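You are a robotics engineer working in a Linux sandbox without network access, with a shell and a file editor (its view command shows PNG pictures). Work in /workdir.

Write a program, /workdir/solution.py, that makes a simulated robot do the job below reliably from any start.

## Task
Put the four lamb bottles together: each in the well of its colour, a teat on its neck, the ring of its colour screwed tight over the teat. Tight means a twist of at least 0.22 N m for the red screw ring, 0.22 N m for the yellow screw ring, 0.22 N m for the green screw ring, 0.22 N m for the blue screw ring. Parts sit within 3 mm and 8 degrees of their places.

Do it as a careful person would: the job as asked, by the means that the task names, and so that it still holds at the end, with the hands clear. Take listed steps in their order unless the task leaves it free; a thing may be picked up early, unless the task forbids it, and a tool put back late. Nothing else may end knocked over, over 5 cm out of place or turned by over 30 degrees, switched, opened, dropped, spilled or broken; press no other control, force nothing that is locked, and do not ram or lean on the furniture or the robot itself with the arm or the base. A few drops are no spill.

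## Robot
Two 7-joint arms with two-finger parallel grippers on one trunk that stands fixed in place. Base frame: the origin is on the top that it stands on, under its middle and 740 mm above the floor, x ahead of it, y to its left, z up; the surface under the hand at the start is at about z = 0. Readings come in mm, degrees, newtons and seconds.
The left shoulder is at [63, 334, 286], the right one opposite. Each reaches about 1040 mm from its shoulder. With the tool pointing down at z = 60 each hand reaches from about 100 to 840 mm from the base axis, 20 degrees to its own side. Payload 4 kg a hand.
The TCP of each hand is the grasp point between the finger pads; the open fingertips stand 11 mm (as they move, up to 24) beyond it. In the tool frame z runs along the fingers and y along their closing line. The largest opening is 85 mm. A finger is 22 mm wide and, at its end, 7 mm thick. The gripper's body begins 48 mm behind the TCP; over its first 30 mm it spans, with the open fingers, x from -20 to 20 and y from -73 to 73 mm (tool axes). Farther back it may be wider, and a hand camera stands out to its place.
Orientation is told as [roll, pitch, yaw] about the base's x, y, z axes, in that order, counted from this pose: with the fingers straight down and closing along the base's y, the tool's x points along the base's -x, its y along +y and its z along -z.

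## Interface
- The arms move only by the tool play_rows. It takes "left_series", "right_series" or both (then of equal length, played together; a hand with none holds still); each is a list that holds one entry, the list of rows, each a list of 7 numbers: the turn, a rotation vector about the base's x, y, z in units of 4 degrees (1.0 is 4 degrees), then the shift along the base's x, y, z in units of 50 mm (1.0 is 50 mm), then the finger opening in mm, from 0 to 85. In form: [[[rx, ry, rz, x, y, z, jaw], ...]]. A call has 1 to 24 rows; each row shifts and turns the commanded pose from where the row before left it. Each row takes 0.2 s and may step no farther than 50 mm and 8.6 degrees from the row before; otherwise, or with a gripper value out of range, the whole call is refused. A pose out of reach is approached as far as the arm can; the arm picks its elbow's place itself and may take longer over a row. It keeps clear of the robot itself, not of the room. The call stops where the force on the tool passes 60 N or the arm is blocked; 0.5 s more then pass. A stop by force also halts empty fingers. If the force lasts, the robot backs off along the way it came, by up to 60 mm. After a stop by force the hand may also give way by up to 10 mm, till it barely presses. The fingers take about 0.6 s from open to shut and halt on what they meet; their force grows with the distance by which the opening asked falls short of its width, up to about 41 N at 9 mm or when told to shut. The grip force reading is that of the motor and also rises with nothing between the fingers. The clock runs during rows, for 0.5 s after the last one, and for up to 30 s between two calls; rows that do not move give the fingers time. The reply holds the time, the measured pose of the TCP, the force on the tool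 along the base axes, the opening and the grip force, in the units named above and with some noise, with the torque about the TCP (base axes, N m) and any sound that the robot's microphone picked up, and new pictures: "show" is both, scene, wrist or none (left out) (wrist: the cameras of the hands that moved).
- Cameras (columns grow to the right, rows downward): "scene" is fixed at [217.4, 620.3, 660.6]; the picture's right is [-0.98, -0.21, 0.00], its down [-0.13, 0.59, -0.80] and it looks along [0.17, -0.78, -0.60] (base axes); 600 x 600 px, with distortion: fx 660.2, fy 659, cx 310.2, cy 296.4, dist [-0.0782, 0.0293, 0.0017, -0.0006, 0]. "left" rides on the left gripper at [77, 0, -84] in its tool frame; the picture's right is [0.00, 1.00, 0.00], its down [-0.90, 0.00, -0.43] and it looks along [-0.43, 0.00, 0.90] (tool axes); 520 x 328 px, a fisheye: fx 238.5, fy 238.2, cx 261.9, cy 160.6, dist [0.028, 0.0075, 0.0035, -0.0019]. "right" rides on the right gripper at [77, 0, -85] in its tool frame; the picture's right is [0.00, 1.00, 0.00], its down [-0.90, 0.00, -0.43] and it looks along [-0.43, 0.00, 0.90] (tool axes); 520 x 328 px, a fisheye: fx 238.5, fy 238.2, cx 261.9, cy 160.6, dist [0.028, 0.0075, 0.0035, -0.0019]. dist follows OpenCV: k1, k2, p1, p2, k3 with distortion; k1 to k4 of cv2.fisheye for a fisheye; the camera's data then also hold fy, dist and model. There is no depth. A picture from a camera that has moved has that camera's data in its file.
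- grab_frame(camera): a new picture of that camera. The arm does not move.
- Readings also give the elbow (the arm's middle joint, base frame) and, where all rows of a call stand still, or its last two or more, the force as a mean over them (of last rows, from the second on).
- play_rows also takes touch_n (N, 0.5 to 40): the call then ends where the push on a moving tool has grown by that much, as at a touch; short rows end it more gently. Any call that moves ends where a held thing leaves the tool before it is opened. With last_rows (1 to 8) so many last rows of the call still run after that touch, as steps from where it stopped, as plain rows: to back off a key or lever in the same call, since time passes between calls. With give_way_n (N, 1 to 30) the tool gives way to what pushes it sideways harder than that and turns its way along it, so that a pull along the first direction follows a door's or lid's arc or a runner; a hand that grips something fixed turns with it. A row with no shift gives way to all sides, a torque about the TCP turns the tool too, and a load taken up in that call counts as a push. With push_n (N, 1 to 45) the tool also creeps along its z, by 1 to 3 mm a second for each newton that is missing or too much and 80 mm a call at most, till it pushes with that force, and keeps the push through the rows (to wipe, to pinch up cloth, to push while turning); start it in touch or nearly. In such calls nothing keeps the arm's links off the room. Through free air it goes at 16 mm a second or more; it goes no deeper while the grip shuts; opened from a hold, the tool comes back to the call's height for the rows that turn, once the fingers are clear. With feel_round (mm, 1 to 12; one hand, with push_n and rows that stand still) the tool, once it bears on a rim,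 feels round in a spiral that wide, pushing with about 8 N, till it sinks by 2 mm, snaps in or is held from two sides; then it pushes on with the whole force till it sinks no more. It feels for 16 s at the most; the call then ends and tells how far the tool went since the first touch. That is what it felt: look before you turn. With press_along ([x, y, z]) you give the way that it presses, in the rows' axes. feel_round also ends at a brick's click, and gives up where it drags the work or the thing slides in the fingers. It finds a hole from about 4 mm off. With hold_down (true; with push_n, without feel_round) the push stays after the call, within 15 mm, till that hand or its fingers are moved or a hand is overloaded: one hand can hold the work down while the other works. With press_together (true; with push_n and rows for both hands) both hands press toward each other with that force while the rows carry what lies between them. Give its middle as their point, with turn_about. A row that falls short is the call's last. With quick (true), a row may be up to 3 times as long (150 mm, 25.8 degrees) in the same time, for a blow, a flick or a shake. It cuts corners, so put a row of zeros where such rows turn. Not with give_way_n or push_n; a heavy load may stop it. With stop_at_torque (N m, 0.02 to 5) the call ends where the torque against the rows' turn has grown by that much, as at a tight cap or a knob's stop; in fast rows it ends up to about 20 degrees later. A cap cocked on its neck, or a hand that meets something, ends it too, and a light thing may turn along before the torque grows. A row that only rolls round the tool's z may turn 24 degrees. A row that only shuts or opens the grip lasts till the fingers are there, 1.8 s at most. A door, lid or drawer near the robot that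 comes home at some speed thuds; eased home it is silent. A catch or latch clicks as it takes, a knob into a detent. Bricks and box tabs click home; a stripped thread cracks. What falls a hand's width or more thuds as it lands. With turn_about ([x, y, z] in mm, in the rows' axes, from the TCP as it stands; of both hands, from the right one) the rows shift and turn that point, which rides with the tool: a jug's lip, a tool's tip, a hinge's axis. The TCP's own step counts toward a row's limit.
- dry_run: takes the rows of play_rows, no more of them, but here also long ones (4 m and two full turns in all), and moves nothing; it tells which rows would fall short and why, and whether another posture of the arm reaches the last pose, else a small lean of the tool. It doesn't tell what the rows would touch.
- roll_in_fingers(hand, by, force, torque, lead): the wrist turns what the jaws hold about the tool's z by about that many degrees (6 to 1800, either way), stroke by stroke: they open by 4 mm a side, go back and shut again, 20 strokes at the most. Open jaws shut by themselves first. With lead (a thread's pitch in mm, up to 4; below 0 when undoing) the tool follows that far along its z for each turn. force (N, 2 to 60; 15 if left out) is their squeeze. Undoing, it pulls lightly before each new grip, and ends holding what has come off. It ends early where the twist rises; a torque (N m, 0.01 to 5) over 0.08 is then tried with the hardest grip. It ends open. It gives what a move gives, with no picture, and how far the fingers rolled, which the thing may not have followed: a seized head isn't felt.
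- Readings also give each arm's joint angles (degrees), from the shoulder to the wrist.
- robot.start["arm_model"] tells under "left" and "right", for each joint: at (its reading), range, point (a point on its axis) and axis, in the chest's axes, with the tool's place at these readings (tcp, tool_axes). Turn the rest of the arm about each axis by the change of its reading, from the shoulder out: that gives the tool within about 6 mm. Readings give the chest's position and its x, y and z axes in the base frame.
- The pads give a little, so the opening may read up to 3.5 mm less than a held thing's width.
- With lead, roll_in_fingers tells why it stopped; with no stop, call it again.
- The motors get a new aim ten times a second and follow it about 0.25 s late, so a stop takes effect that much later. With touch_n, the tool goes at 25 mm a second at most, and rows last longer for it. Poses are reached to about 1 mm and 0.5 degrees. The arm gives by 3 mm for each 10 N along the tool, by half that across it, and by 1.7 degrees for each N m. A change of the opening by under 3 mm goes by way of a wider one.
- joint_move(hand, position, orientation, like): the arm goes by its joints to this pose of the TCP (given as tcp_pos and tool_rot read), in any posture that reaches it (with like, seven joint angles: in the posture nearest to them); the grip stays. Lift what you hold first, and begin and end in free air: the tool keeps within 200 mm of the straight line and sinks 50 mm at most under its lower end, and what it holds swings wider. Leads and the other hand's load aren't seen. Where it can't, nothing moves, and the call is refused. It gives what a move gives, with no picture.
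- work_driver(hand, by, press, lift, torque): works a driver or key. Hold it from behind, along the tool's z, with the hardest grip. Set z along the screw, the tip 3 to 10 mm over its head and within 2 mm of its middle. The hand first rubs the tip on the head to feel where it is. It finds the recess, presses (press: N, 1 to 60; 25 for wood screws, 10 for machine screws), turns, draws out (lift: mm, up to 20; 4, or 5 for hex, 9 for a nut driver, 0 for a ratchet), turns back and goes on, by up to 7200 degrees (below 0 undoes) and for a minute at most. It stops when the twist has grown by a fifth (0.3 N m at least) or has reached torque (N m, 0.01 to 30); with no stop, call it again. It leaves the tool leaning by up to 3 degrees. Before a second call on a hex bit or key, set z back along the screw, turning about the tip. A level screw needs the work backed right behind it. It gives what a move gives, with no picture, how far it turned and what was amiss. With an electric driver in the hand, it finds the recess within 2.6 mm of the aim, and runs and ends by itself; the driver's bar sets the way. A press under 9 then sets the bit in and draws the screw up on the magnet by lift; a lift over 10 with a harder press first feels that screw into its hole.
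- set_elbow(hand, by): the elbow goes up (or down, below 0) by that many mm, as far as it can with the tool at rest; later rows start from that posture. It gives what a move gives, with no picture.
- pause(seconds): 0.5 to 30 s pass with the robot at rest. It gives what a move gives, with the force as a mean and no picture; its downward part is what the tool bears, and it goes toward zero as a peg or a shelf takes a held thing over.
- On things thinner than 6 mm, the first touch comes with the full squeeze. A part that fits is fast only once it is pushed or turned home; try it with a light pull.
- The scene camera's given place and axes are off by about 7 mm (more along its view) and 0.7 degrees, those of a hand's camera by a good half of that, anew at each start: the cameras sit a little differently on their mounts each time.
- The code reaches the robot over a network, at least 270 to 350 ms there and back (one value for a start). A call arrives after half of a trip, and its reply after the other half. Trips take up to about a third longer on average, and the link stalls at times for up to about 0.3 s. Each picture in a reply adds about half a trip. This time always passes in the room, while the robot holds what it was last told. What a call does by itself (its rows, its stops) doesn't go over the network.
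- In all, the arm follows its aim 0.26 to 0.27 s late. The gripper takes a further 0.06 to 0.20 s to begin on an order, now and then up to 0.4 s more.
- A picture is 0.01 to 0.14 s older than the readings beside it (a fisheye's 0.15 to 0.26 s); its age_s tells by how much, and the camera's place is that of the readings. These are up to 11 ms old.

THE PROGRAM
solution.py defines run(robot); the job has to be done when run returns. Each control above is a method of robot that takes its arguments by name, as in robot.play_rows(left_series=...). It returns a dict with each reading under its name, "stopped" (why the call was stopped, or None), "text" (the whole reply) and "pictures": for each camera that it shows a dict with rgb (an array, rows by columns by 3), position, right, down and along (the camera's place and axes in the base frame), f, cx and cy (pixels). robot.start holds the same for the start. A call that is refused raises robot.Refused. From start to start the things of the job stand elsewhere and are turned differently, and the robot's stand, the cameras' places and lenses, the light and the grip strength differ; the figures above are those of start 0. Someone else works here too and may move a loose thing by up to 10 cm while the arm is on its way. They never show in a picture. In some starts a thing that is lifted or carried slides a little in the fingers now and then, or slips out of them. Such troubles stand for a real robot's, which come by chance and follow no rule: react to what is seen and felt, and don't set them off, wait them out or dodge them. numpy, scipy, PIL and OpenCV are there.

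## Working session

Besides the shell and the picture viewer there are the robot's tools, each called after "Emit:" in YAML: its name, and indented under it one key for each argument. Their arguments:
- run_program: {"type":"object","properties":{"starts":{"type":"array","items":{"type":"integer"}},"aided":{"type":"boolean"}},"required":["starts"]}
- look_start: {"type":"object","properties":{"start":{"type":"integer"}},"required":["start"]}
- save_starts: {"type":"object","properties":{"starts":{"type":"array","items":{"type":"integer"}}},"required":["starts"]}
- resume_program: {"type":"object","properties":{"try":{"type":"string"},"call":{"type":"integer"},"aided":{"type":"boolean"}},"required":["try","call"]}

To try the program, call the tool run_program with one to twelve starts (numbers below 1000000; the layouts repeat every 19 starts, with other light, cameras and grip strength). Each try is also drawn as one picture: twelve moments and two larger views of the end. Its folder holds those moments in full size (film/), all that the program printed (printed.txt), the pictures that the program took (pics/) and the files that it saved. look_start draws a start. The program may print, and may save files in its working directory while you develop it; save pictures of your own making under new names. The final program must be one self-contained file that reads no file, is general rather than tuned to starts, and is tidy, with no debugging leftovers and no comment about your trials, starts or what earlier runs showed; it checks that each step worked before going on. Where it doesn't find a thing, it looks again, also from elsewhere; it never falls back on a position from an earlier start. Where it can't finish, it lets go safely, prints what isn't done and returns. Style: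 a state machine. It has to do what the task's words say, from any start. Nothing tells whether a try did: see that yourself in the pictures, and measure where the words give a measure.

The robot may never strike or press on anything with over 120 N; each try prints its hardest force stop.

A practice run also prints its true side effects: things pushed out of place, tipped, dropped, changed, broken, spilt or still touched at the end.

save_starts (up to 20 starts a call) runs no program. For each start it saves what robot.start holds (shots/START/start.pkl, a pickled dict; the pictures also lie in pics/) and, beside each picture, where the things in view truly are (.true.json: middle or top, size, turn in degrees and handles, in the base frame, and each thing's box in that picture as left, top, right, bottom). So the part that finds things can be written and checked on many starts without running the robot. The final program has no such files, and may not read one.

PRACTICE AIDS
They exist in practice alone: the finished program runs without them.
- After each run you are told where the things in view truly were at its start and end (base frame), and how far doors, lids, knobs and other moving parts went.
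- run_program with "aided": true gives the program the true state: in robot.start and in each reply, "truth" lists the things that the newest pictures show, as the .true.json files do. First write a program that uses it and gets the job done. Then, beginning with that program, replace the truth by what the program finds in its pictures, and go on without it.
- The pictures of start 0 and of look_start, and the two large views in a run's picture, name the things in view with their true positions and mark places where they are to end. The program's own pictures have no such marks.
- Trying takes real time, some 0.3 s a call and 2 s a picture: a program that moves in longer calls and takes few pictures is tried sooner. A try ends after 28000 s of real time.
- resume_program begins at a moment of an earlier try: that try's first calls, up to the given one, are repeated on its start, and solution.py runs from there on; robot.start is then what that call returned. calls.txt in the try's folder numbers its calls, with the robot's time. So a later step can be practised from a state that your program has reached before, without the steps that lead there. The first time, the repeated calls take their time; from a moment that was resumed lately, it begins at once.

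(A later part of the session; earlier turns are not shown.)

View /workdir/tmp/a.png

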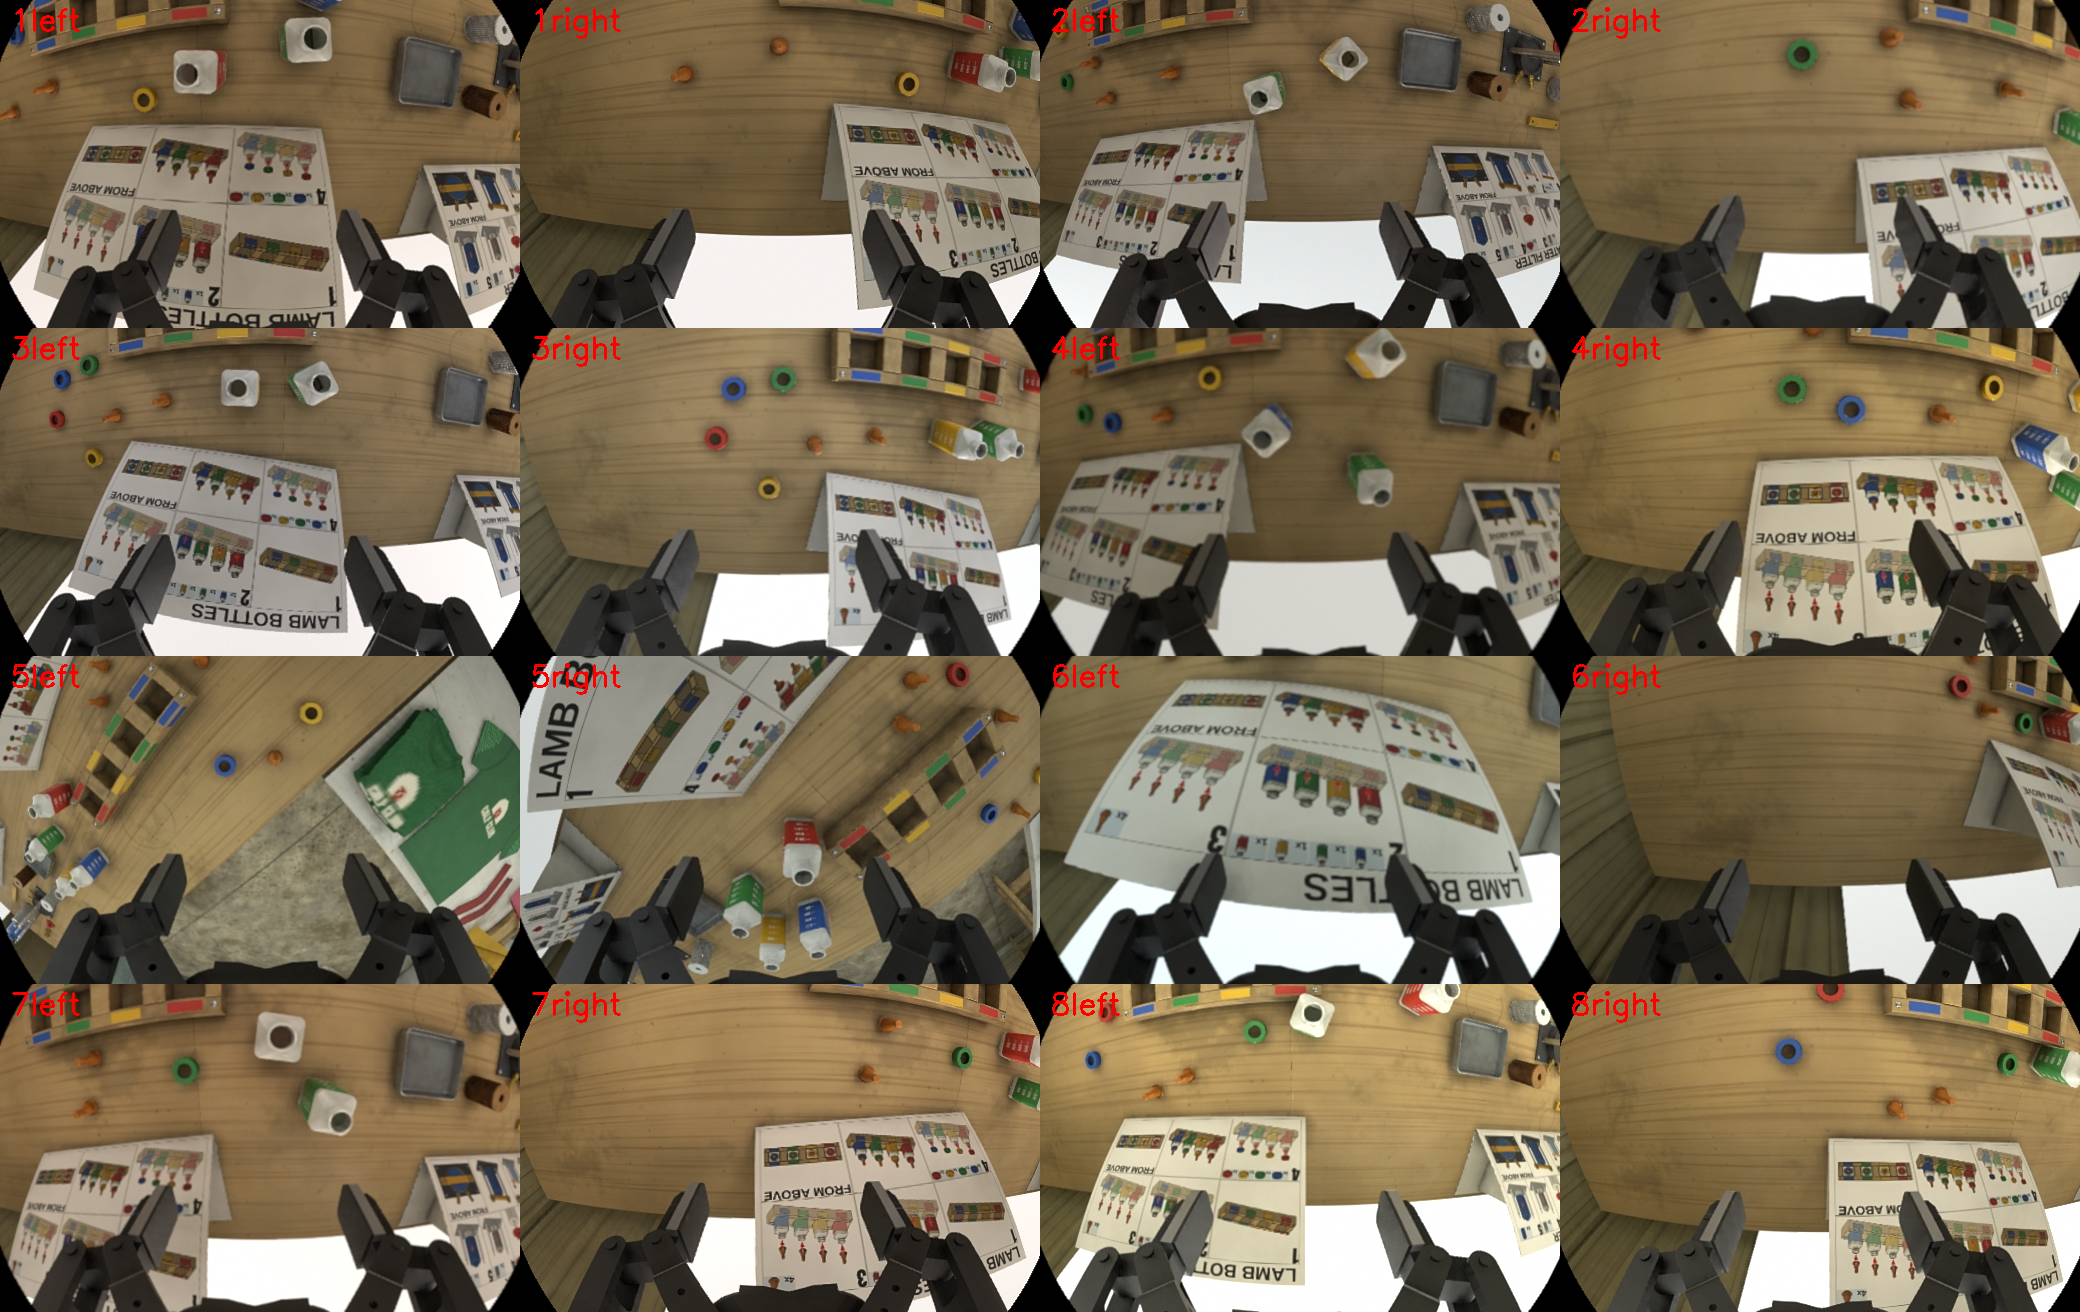

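```bash
mkdir -p /workdir/dev; cd /workdir; cat > dev/xlib.py <<'E'
import numpy as np, pickle, time
from scipy.spatial.transform import Rotation as Rot
R0=np.diag([-1.,1.,-1.])
def rot(rpy): return Rot.from_euler('xyz',rpy,degrees=True).as_matrix()@R0
def rpy(R): return Rot.from_matrix(R@R0).as_euler('xyz',degrees=True)
def ori(yaw,pitch=0,roll=0):
    return Rot.from_euler('xyz',[roll,pitch,yaw],degrees=True).as_matrix()@R0
class Kin:
    def __init__(s,m,chest):
        s.at=np.radians(m['at']); s.rng=np.radians(m['range']); s.P=np.array(m['point'])+chest; s.A=np.array(m['axis']); s.A/=np.linalg.norm(s.A,axis=1)[:,None]
        s.tcp=np.array(m['tcp'])+chest; s.R=np.array(m['tool_axes']).T
    def fk(s,q):
        R=np.eye(3); t=np.zeros(3); P=[];A=[]
        Rs=Rot.from_rotvec(s.A*(q-s.at)[:,None]).as_matrix()
        for i in range(7):
            P.append(R@s.P[i]+t);A.append(R@s.A[i])
            t=t+R@(s.P[i]-Rs[i]@s.P[i]); R=R@Rs[i]
        return R@s.tcp+t,R@s.R,np.array(P),np.array(A)
    def ik(s,p,R,q,fix3=True):
        q=np.array(q,float)
        for it in range(100):
            t,Rc,P,A=s.fk(q)
            e=np.r_[(p-t)/300,Rot.from_matrix(R@Rc.T).as_rotvec()]
            if np.linalg.norm(e)<1e-4: break
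            J=np.vstack([np.cross(A,t-P).T/300,A.T])
            if fix3: J[:,2]=0
            d=J.T@np.linalg.solve(J@J.T+1e-3*np.eye(6),e)
            q+=d*min(1,0.4/np.abs(d).max())
        q=(q+np.pi)%(2*np.pi)-np.pi
        return q,np.linalg.norm(e)
class X:
    def __init__(s,robot):
        s.r=robot; s.last=robot.start; s.log=[('start',{},robot.start)]; s.jaw={h:robot.start[h+'_opening'] for h in('left','right')}
        for h in s.jaw: s.jaw[h]=min(85,s.jaw[h])
        if 'arm_model' in robot.start:
            s.kin={h:Kin(robot.start['arm_model'][h],np.array(robot.start['chest position'])) for h in('left','right')}
    def call(s,name,quiet=False,**k):
        t=time.time()
        try: r=getattr(s.r,name)(**k)
        except s.r.Refused as e:
            print('REFUSED',name,e); return None
        s.log.append((name,k,r))
        if 'left_tcp_pos' in r: s.last=r
        if not quiet:
            h=k.get('hand') or ('left' if 'left_series' in k else 'right' if 'right_series' in k else None)
            if h and h+'_tcp_pos' in r: print(len(s.log)-1,name,h,'t',r['clock'],'rt %.1f'%(time.time()-t),r[h+'_tcp_pos'],r[h+'_tool_rot'],'F',r[h+'_force'],'M',r[h+'_moment'],'o',r[h+'_opening'],r[h+'_gripper_force'],'q',[round(a) for a in r[h+'_joint angles']],r['stopped'] or '', s.extra(r))
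            else: print(len(s.log)-1,name,'rt %.1f'%(time.time()-t),s.extra(r))
        return r
    def extra(s,r):
        return ' | '.join(l for l in r['text'].split('\n') if not l.startswith(('left_','right_','chest','clock','pictures')))
    def pose(s,h): return np.array(s.last[h+'_tcp_pos']),rot(s.last[h+'_tool_rot'])
    def rows(s,h,p=None,R=None,jaw=None,step=40,astep=8,still=0):
        p0,Ra=s.pose(h)
        d=np.zeros(3) if p is None else np.array(p)-p0
        w=np.zeros(3) if R is None else Rot.from_matrix(R@Ra.T).as_rotvec(degrees=True)
        n=max(1,int(np.ceil(max(np.linalg.norm(d)/step,np.linalg.norm(w)/astep))))
        if jaw is not None: s.jaw[h]=jaw
        return [[*map(float,w/n/4),*map(float,d/n/50),float(s.jaw[h])]]*n+[[0,0,0,0,0,0,float(s.jaw[h])]]*still
    def move(s,h,p=None,R=None,jaw=None,step=40,astep=8,still=0,**k):
        rows=s.rows(h,p,R,jaw,step,astep,still)
        for i in range(0,len(rows),24):
            r=s.call('play_rows',**{h+'_series':[rows[i:i+24]]},**k)
            if r is None or r['stopped']: break
        return r
    def rel(s,h,d=(0,0,0),w=(0,0,0),n=1,jaw=None,still=0,**k):
        if jaw is not None: s.jaw[h]=jaw
        rows=[[*[a/n/4 for a in w],*[a/n/50 for a in d],float(s.jaw[h])]]*n+[[0,0,0,0,0,0,float(s.jaw[h])]]*still
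        return s.call('play_rows',**{h+'_series':[rows]},**k)
    def jmove(s,h,p,R):
        k=s.kin[h]; b=k.P[0]; az=np.arctan2(p[1]-b[1],p[0]-b[0])
        q,e=k.ik(np.array(p,float),R,[az*k.A[0,2],.4,0,1.4,0,1.3,0])
        return s.call('joint_move',hand=h,position=[float(a) for a in p],orientation=[float(a) for a in rpy(R)],like=[float(a) for a in np.degrees(q)])
    def grab(s,c): return s.call('grab_frame',camera=c)
    def save(s): pickle.dump(s.log,open('log.pkl','wb'))
E
cat > dev/x1.py <<'E'
def run(robot):
    x=X(robot)
    try:
        print(robot.start['truth'] if isinstance(robot.start['truth'],list) else robot.start['truth'].keys())
        x.move('left',[400,350,350])
        x.move('right',[400,-250,330])
        x.jmove('right',[330,-130,280],ori(0))
        r=x.grab('right'); print(r.keys(), r['text'])
        for p,o in [([330,-130,180],ori(0)),([300,-60,130],ori(0)),([300,-200,150],ori(0)),([280,-80,200],ori(70)),([280,-160,200],ori(-80)),([230,-130,200],ori(-170)),([380,-130,200],ori(-90,0,0))]:
            x.move('right',[x.pose('right')[0][0],x.pose('right')[0][1],220])
            x.jmove('right',[p[0],p[1],220],o)
            x.move('right',p,o,still=1); x.grab('right')
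        x.move('right',[410,-141,90],ori(-90),still=1); x.grab('right')
        x.move('right',[410,-141,45],ori(-90),still=1); x.grab('right')
        x.move('right',[410,-110,45],ori(-90),still=1); x.grab('right')
        x.move('right',[410,-110,100],ori(-90))
        x.move('right',[410,-279,90],ori(-90),still=1); x.grab('right')
        x.move('right',[410,-279,30],ori(-90),still=1); x.grab('right')
        x.grab('scene')
        x.move('right',[410,-279,250],ori(-90))
        x.move('right',[439,58,200],ori(-49),still=1); x.grab('right')
        x.move('right',[439,58,150],ori(-49),still=1); x.grab('right')
        x.move('right',[439,58,90],ori(-49),still=1); x.grab('right')
        x.move('right',[439,58,250],ori(-49))
        for tgt in ([142,-326,45],[107,-37,45],[40,0,45],[120,300,45]):
            p,R=x.pose('right'); d=np.array(tgt)-p
            r=x.call('dry_run',right_series=[[[0,0,0,d[0]/50,d[1]/50,0,85],[0,0,0,0,0,d[2]/50,85]]]); print(r)
    finally: x.save()
E
cat dev/xlib.py dev/x1.py > solution.py
```

```text
(no output)
```

Emit:
run_program:
  starts: [4]
  aided: true

```text
start 4: the program ran to its end; ended at 99 s after 56 calls; force stops 0; side effects: none; picture: runs/003_start4/film.png
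truly, at the start (base frame, mm): red bottle middle [139.0, 73.0, 64.0], turned -101.0 degrees; rubber teat middle [410.0, -141.0, 27.0], turned 150.0 degrees; yellow bottle middle [327.0, 210.0, 64.0], turned -136.0 degrees; rubber teat middle [291.0, -332.0, 27.0], turned -73.0 degrees; green bottle middle [519.0, 217.0, 64.0], turned 94.0 degrees; rubber teat middle [107.0, -37.0, 27.0], turned -158.0 degrees; blue bottle middle [439.0, 58.0, 64.0], turned 131.0 degrees; rubber teat middle [126.0, -426.0, 27.0], turned -76.0 degrees; red screw ring middle [255.0, -506.0, 9.0], turned 80.0 degrees; yellow screw ring middle [355.0, -45.0, 9.0], turned -99.0 degrees; green screw ring middle [381.0, -362.0, 9.0], turned -159.0 degrees; blue screw ring middle [410.0, -279.0, 9.0], turned -156.0 degrees; bottle leaflet middle [579.0, -208.0, 133.0], turned -88.0 degrees; scrap tray middle [370.0, 410.0, 15.0], turned -90.0 degrees
truly, at the end (base frame, mm): red bottle middle [139.0, 73.0, 64.0], turned -101.0 degrees; rubber teat middle [410.0, -141.0, 27.0], turned 150.0 degrees; yellow bottle middle [327.0, 210.0, 64.0], turned -136.0 degrees; rubber teat middle [291.0, -332.0, 27.0], turned -73.0 degrees; green bottle middle [519.0, 217.0, 64.0], turned 94.0 degrees; rubber teat middle [107.0, -37.0, 27.0], turned -158.0 degrees; blue bottle middle [439.0, 58.0, 64.0], turned 131.0 degrees; rubber teat middle [126.0, -426.0, 27.0], turned -76.0 degrees; red screw ring middle [255.0, -506.0, 9.0], turned 80.0 degrees; yellow screw ring middle [355.0, -45.0, 9.0], turned -99.0 degrees; green screw ring middle [381.0, -362.0, 9.0], turned -159.0 degrees; blue screw ring middle [410.0, -279.0, 9.0], turned -156.0 degrees; bottle leaflet middle [579.0, -208.0, 133.0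], turned -88.0 degrees; scrap tray middle [370.0, 410.0, 15.0], turned -90.0 degrees; clogged cartridge middle [400.0, 545.0, 40.0], turned -90.0 degrees; new cartridge middle [265.0, 525.0, 40.0], turned -90.0 degrees
0 degrees; no clear posture reaches the last pose from here)', 'right hand would fall short': 'row 1, 2 (row 1: the arm would meet the other arm; short by 74.0 mm and 0.0 degrees; no clear posture reaches the last pose from here)', 'truth': [{'name': 'red bottle', 'centre': [139.0, 73.0, 64.0], 'size': [52.0, 52.0, 128.0], 'yaw': -101.0, 'tilt': 0, 'foot_top_z': [0.0, 128.0]}, {'name': 'rubber teat', 'centre': [410.0, -141.0, 27.0], 'size': [30.0, 30.0, 54.0], 'yaw': 150.0, 'tilt': 0, 'foot_top_z': [0.0, 54.0]}, {'name': 'yellow bottle', 'centre': [327.0, 210.0, 64.0], 'size': [52.0, 52.0, 128.0], 'yaw': -136.0, 'tilt': 0, 'foot_top_z': [0.0, 128.0]}, {'name': 'rubber teat', 'centre': [291.0, -332.0, 27.0], 'size': [30.0, 30.0, 54.0], 'yaw': -73.0, 'tilt': 0, 'foot_top_z': [0.0, 54.0]}, {'name': 'green bottle', 'centre': [519.0, 217.0, 64.0], 'size': [52.0, 52.0, 128.0], 'yaw': 94.0, 'tilt': 0, 'foot_top_z': [0.0, 128.0]}, {'name': 'rubber teat', 'centre': [107.0, -37.0, 27.0], 'size': [30.0, 30.0, 54.0], 'yaw': -158.0, 'tilt': 0, 'foot_top_z': [0.0, 54.0]}, {'name': 'blue bottle', 'centre': [439.0, 58.0, 64.0], 'size': [52.0, 52.0, 128.0], 'yaw': 131.0, 'tilt': 0, 'foot_top_z': [0.0, 128.0]}, {'name': 'rubber teat', 'centre': [126.0, -426.0, 27.0], 'size': [30.0, 30.0, 54.0], 'yaw': -76.0, 'tilt': 0, 'foot_top_z': [0.0, 54.0]}, {'name': 'red screw ring', 'centre': [255.0, -506.0, 9.0], 'size': [41.0, 41.0, 17.0], 'yaw': 80.0, 'tilt': 0, 'foot_top_z': [0.0, 17.0]}, {'name': 'yellow screw ring', 'centre': [355.0, -45.0, 9.0], 'size': [41.0, 41.0, 17.0], 'yaw':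 -99.0, 'tilt': 0, 'foot_top_z': [0.0, 17.0]}, {'name': 'green screw ring', 'centre': [381.0, -362.0, 9.0], 'size': [41.0, 41.0, 17.0], 'yaw': -159.0, 'tilt': 0, 'foot_top_z': [0.0, 17.0]}, {'name': 'blue screw ring', 'centre': [410.0, -279.0, 9.0], 'size': [41.0, 41.0, 17.0], 'yaw': -156.0, 'tilt': 0, 'foot_top_z': [0.0, 17.0]}, {'name': 'bottle leaflet', 'centre': [579.0, -208.0, 133.0], 'size': [420.0, 193.0, 265.0], 'yaw': -88.0, 'tilt': 0, 'foot_top_z': [0.0, 265.0]}, {'name': 'scrap tray', 'centre': [370.0, 410.0, 15.0], 'size': [130.0, 110.0, 30.0], 'yaw': -90.0, 'tilt': 0, 'foot_top_z': [0.0, 30.0]}, {'name': 'clogged cartridge', 'centre': [400.0, 545.0, 40.0], 'size': [52.0, 52.0, 80.0], 'yaw': -90.0, 'tilt': 0, 'foot_top_z': [0.0, 80.0]}, {'name': 'new cartridge', 'centre': [265.0, 525.0, 40.0], 'size': [52.0, 52.0, 80.0], 'yaw': -90.0, 'tilt': 0, 'foot_top_z': [0.0, 80.0]}], 'pictures': {}}
```

```bash
cd /workdir/runs/003_start4; ls . pics film; head -5 calls.txt; cut -c1-420 printed.txt | tail -n +2
```

```text
.:
calls.txt
film
film.png
log.pkl
pics
printed.txt
solution.py

film:
00_0s.png
01_9s.png
02_20s.png
03_25s.png
04_41s.png
05_56s.png
06_74s.png
07_79s.png
08_84s.png
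09_87s.png
10_98s.png
11_99s.png

pics:
000_left.json
000_left.png
000_right.json
000_right.png
000_scene.json
000_scene.png
005_right.json
005_right.png
009_right.json
009_right.png
014_right.json
014_right.png
019_right.json
019_right.png
025_right.json
025_right.png
030_right.json
030_right.png
035_right.json
035_right.png
040_right.json
040_right.png
042_right.json
042_right.png
045_right.json
045_right.png
047_right.json
047_right.png
051_right.json
051_right.png
053_right.json
053_right.png
054_scene.json
054_scene.png
058_right.json
058_right.png
060_right.json
060_right.png
062_right.json
062_right.png
1 2.7 s play_rows
2 4.1 s play_rows
3 9.3 s joint_move
4 9.6 s grab_frame
5 10.9 s play_rows
1 play_rows left t 2.7 rt 1.3 [400.6, 350.0, 350.6] [-0.1, 0.0, 0.0] F [-1.0, -0.4, 0.2] M [0.0, 0.05, 0.01] o 85.2 0.0 q [-53, 9, -57, 93, 8, 82, 175]  left joints allow a turn about the tool's z of: [0.0, -350.0]
2 play_rows right t 4.1 rt 0.7 [399.5, -249.0, 330.7] [-0.1, -0.2, 0.0] F [-0.9, 1.0, -0.5] M [0.01, 0.02, 0.0] o 85.2 0.0 q [-45, 34, -96, 95, 34, 90, 128]  right joints allow a turn about the tool's z of: [340.0, -70.0]
3 joint_move right t 9.3 rt 2.5 [330.2, -129.8, 280.0] [-0.1, 0.1, 0.1] F [0.1, -0.1, -0.1] M [0.01, 0.02, 0.01] o 85.2 0.0 q [33, 6, -4, 105, 0, 69, 143]  
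4 grab_frame rt 1.3 taken
dict_keys(['stopped', 'text', 'taken', 'truth', 'pictures']) taken
5 play_rows right t 10.9 rt 0.6 [330.6, -130.1, 218.8] [-0.1, 0.2, 0.1] F [-0.5, 0.7, 0.0] M [0.01, -0.02, 0.02] o 85.2 0.1 q [33, 10, -4, 113, 1, 57, 143]  right joints allow a turn about the tool's z of: [330.0, -30.0]
6 joint_move right t 12.0 rt 0.4 [330.3, -130.2, 219.5] [-0.1, 0.1, 0.1] F [-0.4, 0.7, 0.1] M [0.0, -0.01, -0.02] o 85.2 0.0 q [33, 10, -4, 113, 1, 57, 143]  
7 play_rows right t 13.2 rt 0.5 [329.1, -129.3, 181.0] [-0.1, 0.1, 0.1] F [0.8, -0.8, -0.4] M [0.01, 0.02, 0.05] o 85.2 0.1 q [33, 14, -5, 117, 1, 50, 142]  right joints allow a turn about the tool's z of: [360.0, -40.0]
8 grab_frame rt 1.0 taken
9 play_rows right t 14.6 rt 0.5 [329.2, -130.4, 219.9] [0.0, 0.0, 0.1] F [0.0, -0.2, -0.4] M [0.0, 0.0, 0.03] o 85.2 0.1 q [32, 10, -5, 113, 1, 57, 142]  right joints allow a turn about the tool's z of: [330.0, -30.0]
10 joint_move right t 16.3 rt 1.0 [299.7, -59.7, 220.1] [-0.2, 0.1, 0.1] F [0.0, -1.5, -0.1] M [-0.01, -0.05, 0.0] o 85.2 0.0 q [50, 13, 2, 109, 0, 58, 132]  
11 play_rows right t 17.9 rt 0.7 [300.0, -60.0, 130.5] [0.1, 0.0, 0.1] F [0.1, -0.4, -0.8] M [-0.02, 0.03, 0.04] o 85.2 0.1 q [49, 22, 1, 118, 0, 41, 132]  right joints allow a turn about the tool's z of: [360.0, -120.0]
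12 grab_frame rt 1.0 taken
13 play_rows right t 19.8 rt 0.8 [300.1, -60.6, 219.2] [0.2, -0.1, 0.0] F [-0.3, -0.1, -0.8] M [-0.02, 0.02, 0.04] o 85.2 0.0 q [50, 13, 2, 109, -1, 58, 133]  right joints allow a turn about the tool's z of: [360.0, -50.0]
14 joint_move right t 21.8 rt 1.1 [299.9, -200.3, 220.2] [0.3, -0.1, 0.0] F [0.2, -0.2, -0.1] M [-0.03, -0.02, 0.03] o 85.2 0.0 q [35, 1, 7, 123, 0, 56, 152]  
15 play_rows right t 23.2 rt 0.6 [300.2, -199.8, 150.4] [-0.3, 0.3, 0.1] F [-0.3, -0.1, -0.9] M [0.02, 0.0, 0.02] o 85.2 0.0 q [29, 10, 1, 130, 0, 41, 152]  right joints allow a turn about the tool's z of: [360.0, -30.0]
16 grab_frame rt 1.0 taken
17 play_rows right t 24.8 rt 0.6 [299.8, -199.4, 219.6] [-0.2, 0.2, 0.1] F [-0.5, -0.4, -0.3] M [-0.03, 0.01, -0.01] o 85.2 0.0 q [29, 2, 0, 122, 0, 56, 152]  right joints allow a turn about the tool's z of: [320.0, -20.0]
18 joint_move right t 41.4 rt 7.2 [280.1, -80.5, 220.2] [0.2, 0.1, 70.3] F [-0.1, 0.7, -0.5] M [0.0, 0.0, 0.02] o 85.2 0.1 q [50, 10, 3, 114, -1, 57, -157]  
19 play_rows right t 42.7 rt 1.0 [279.3, -79.4, 199.9] [-0.3, 0.1, 69.7] F [-0.6, -0.2, -0.4] M [0.0, -0.02, -0.04] o 85.2 0.0 q [51, 11, 3, 116, 0, 53, -159]  right joints allow a turn about the tool's z of: [20.0, -360.0]
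20 grab_frame rt 1.2 taken
21 play_rows right t 44.1 rt 0.5 [279.5, -79.3, 220.0] [-0.4, -0.1, 69.7] F [-0.6, -0.6, -0.3] M [0.02, 0.01, 0.02] o 85.2 0.0 q [51, 9, 3, 114, 0, 57, -159]  right joints allow a turn about the tool's z of: [20.0, -360.0]
22 joint_move right t 56.2 rt 4.6 [280.0, -159.9, 220.3] [-0.1, 0.0, -80.1] F [-0.3, 0.7, -0.1] M [-0.02, -0.01, -0.02] o 85.2 0.0 q [31, 3, -7, 121, 0, 56, 62]  
23 play_rows right t 57.5 rt 1.0 [280.0, -160.3, 199.1] [-0.1, -0.1, -80.1] F [0.4, 0.3, 0.8] M [0.01, 0.02, -0.01] o 85.2 0.0 q [31, 5, -7, 124, 1, 51, 62]  right joints allow a turn about the tool's z of: [240.0, -110.0]
24 grab_frame rt 0.9 taken
25 play_rows right t 58.9 rt 0.5 [279.8, -160.5, 219.7] [0.0, 0.0, -80.1] F [-0.2, 0.6, 0.0] M [0.03, -0.02, -0.02] o 85.2 0.1 q [31, 3, -7, 122, 0, 56, 62]  right joints allow a turn about the tool's z of: [230.0, -110.0]
26 joint_move right t 65.0 rt 2.6 [229.8, -129.9, 219.7] [-0.1, 0.0, -169.7] F [0.0, 0.3, -0.1] M [0.02, -0.02, 0.01] o 85.2 0.0 q [38, 1, -11, 124, 0, 56, -39]  
27 play_rows right t 66.2 rt 0.8 [230.1, -130.3, 200.6] [-0.1, 0.0, -170.2] F [0.2, 0.1, 0.2] M [-0.03, 0.0, -0.04] o 85.2 0.0 q [38, 3, -12, 126, 1, 51, -40]  right joints allow a turn about the tool's z of: [130.0, -210.0]
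28 grab_frame rt 1.0 taken
29 play_rows right t 67.7 rt 0.4 [229.5, -130.4, 220.2] [-0.1, 0.1, -170.2] F [0.1, 0.1, -0.2] M [-0.02, 0.02, 0.02] o 85.2 0.2 q [38, 0, -12, 124, 0, 56, -40]  right joints allow a turn about the tool's z of: [130.0, -210.0]
30 joint_move right t 73.6 rt 2.3 [380.2, -129.7, 220.3] [-0.3, 0.0, -89.9] F [-0.1, -0.3, -0.4] M [-0.02, 0.04, 0.03] o 85.2 0.1 q [30, 15, -2, 106, 0, 59, 58]  
31 play_rows right t 74.8 rt 0.9 [379.3, -130.8, 199.3] [0.3, 0.0, -89.9] F [-0.2, -0.3, 0.6] M [0.01, 0.02, 0.03] o 85.2 0.1 q [30, 16, -2, 109, 1, 55, 57]  right joints allow a turn about the tool's z of: [310.0, -190.0]
32 grab_frame rt 1.0 taken
33 play_rows right t 76.8 rt 0.8 [409.6, -140.1, 90.9] [0.0, -0.1, -90.0] F [-0.7, 0.3, 0.8] M [-0.01, 0.01, 0.01] o 85.2 0.1 q [27, 30, -2, 113, 2, 37, 60]  right joints allow a turn about the tool's z of: [300.0, -180.0]
34 grab_frame rt 0.9 taken
35 play_rows right t 78.7 rt 0.7 [411.0, -141.7, 44.6] [0.0, -0.1, -90.0] F [0.1, 0.4, 0.0] M [0.0, 0.01, 0.02] o 85.2 0.0 q [28, 36, -1, 115, 1, 29, 61]  right joints allow a turn about the tool's z of: [300.0, -180.0]
36 grab_frame rt 1.1 taken
37 play_rows right t 80.3 rt 0.6 [409.3, -109.6, 44.8] [0.0, -0.1, -90.0] F [0.4, 0.0, 0.3] M [0.0, 0.02, 0.05] o 85.2 0.1 q [32, 37, 0, 112, 1, 31, 57]  right joints allow a turn about the tool's z of: [300.0, -180.0]
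38 grab_frame rt 0.9 taken
39 play_rows right t 82.0 rt 0.5 [410.4, -110.0, 99.4] [0.0, 0.5, -89.9] F [-0.6, -0.1, 0.8] M [0.02, -0.01, 0.01] o 85.2 0.2 q [31, 30, -1, 110, 0, 40, 58]  right joints allow a turn about the tool's z of: [290.0, -180.0]
40 play_rows right t 84.0 rt 0.8 [409.6, -278.9, 90.3] [-0.1, 0.0, -90.2] F [1.3, -0.6, -0.5] M [-0.03, 0.0, -0.01] o 85.2 0.1 q [7, 26, -1, 121, 1, 33, 81]  right joints allow a turn about the tool's z of: [330.0, -160.0]
41 grab_frame rt 1.1 taken
42 play_rows right t 85.9 rt 0.6 [409.6, -278.6, 30.9] [-0.1, -0.1, -90.2] F [0.6, -1.0, 0.0] M [0.0, -0.01, -0.01] o 85.2 0.0 q [8, 34, -1, 124, 2, 22, 80]  right joints allow a turn about the tool's z of: [330.0, -160.0]
43 grab_frame rt 0.9 taken
44 grab_frame rt 1.0 taken
45 play_rows right t 88.9 rt 1.0 [411.3, -281.1, 250.9] [0.4, -0.1, -89.8] F [0.4, -0.5, 0.2] M [0.0, -0.01, 0.01] o 85.2 0.1 q [7, 10, -2, 107, 0, 63, 82]  right joints allow a turn about the tool's z of: [270.0, -100.0]
46 play_rows right t 91.8 rt 1.3 [438.6, 59.3, 199.3] [-0.3, -0.2, -49.3] F [-0.7, -0.3, -0.1] M [0.02, 0.0, 0.02] o 85.2 0.1 q [37, 38, -15, 74, 10, 70, 78]  right joints allow a turn about the tool's z of: [300.0, -130.0]
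47 grab_frame rt 1.2 taken
48 play_rows right t 93.7 rt 0.6 [438.7, 58.5, 150.0] [-0.1, 0.2, -49.0] F [-0.7, 0.0, 0.4] M [0.0, 0.01, -0.01] o 85.2 0.1 q [37, 41, -15, 79, 11, 62, 77]  right joints allow a turn about the tool's z of: [300.0, -130.0]
49 grab_frame rt 0.9 taken
50 play_rows right t 95.5 rt 0.7 [438.5, 57.5, 89.4] [-0.1, 0.2, -49.0] F [-0.3, -0.4, -1.1] M [0.0, 0.04, 0.0] o 85.2 0.0 q [37, 45, -14, 83, 12, 54, 76]  right joints allow a turn about the tool's z of: [300.0, -130.0]
51 grab_frame rt 0.9 taken
52 play_rows right t 98.0 rt 0.9 [439.7, 58.5, 249.7] [0.4, -0.2, -49.0] F [0.4, 0.1, -0.1] M [-0.04, 0.01, 0.01] o 85.2 0.2 q [37, 35, -16, 69, 10, 76, 79]  right joints allow a turn about the tool's z of: [290.0, -120.0]
53 dry_run rt 0.8 right hand would fall short: row 1, 2 (row 1: the arm would meet the robot's body; short by 49.0 mm and 0.0 degrees; no clear posture reaches the last pose from here)
{'stopped': None, 'text': "right hand would fall short: row 1, 2 (row 1: the arm would meet the robot's body; short by 49.0 mm and 0.0 degrees; no clear posture reaches the last pose from here)", 'right hand would fall short': "row 1, 2 (row 1: the arm would meet the robot's body; short by 49.0 mm and 0.0 degrees; no clear posture reaches the last pose from here)", 'truth': [{'name': 'red bottle', 'centre': [139.0, 7
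54 dry_run rt 0.2 every row is in reach
{'stopped': None, 'text': 'every row is in reach', 'every row is in reach': '', 'truth': [{'name': 'red bottle', 'centre': [139.0, 73.0, 64.0], 'size': [52.0, 52.0, 128.0], 'yaw': -101.0, 'tilt': 0, 'foot_top_z': [0.0, 128.0]}, {'name': 'rubber teat', 'centre': [410.0, -141.0, 27.0], 'size': [30.0, 30.0, 54.0], 'yaw': 150.0, 'tilt': 0, 'foot_top_z': [0.0, 54.0]}, {'name': 'yellow bottle', 'centre': [327.0, 210.0, 64.
55 dry_run rt 0.5 right hand would fall short: row 2 (row 2: the arm would meet the robot's body; short by 96.0 mm and 0.0 degrees; no clear posture reaches the last pose from here)
{'stopped': None, 'text': "right hand would fall short: row 2 (row 2: the arm would meet the robot's body; short by 96.0 mm and 0.0 degrees; no clear posture reaches the last pose from here)", 'right hand would fall short': "row 2 (row 2: the arm would meet the robot's body; short by 96.0 mm and 0.0 degrees; no clear posture reaches the last pose from here)", 'truth': [{'name': 'red bottle', 'centre': [139.0, 73.0, 6
56 dry_run rt 0.6 right hand would fall short: row 1, 2 (row 1: the arm would meet the other arm; short by 74.0 mm and 0.0 degrees; no clear posture reaches the last pose from here)
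{'stopped': None, 'text': 'right hand would fall short: row 1, 2 (row 1: the arm would meet the other arm; short by 74.0 mm and 0.0 degrees; no clear posture reaches the last pose from here)', 'right hand would fall short': 'row 1, 2 (row 1: the arm would meet the other arm; short by 74.0 mm and 0.0 degrees; no clear posture reaches the last pose from here)', 'truth': [{'name': 'red bottle', 'centre': [139.0, 73.0, 6
```

View /workdir/runs/003_start4/film.png

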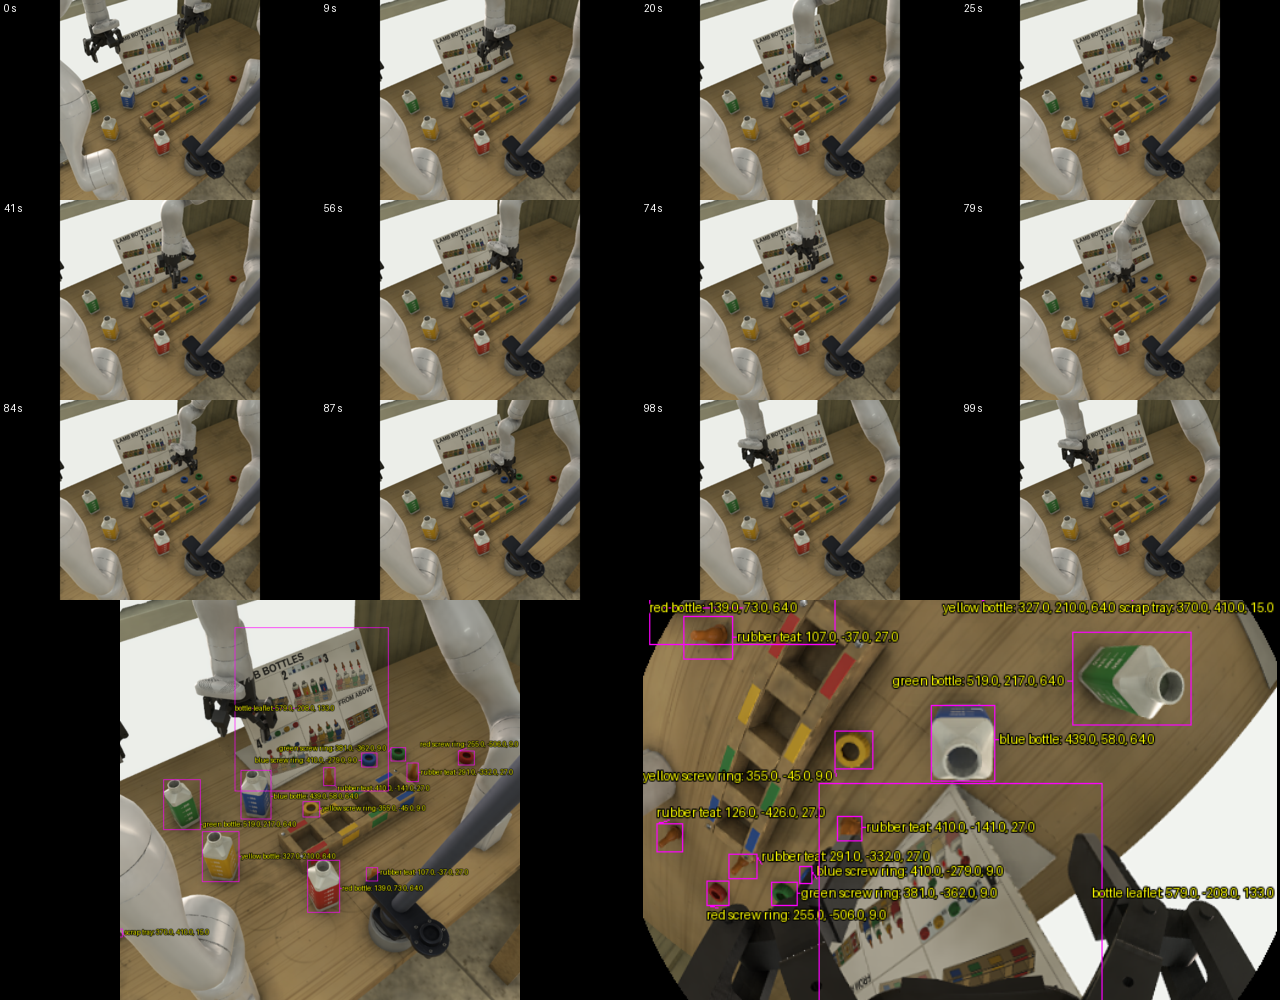

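```bash
cd /workdir; cat > dev/mont.py <<'E'
import sys,glob,cv2,numpy as np,os
def mont(files,cols=3,scale=1.0,out='tmp/a.png',crop=None):
    ims=[]
    for f in files:
        im=cv2.imread(f) if isinstance(f,str) else f
        if crop: im=im[crop[1]:crop[3],crop[0]:crop[2]]
        im=cv2.resize(im,None,fx=scale,fy=scale,interpolation=cv2.INTER_CUBIC if scale>1 else cv2.INTER_AREA)
        if isinstance(f,str): cv2.putText(im,os.path.basename(f)[:-4],(5,18),0,.6,(0,0,255),2)
        ims.append(im)
    H=max(i.shape[0] for i in ims);W=max(i.shape[1] for i in ims)
    ims=[cv2.copyMakeBorder(i,0,H-i.shape[0],0,W-i.shape[1],0) for i in ims]
    while len(ims)%cols: ims.append(ims[0]*0)
    cv2.imwrite(out,np.vstack([np.hstack(ims[i:i+cols]) for i in range(0,len(ims),cols)]))
if __name__=='__main__':
    mont(sys.argv[3:],int(sys.argv[1]),float(sys.argv[2]))
E
python3 dev/mont.py 3 1.25 runs/003_start4/pics/0{09,14,25,35,42,45,47,51,53,58,60,62}_right.png
```

```text
(no output)
```

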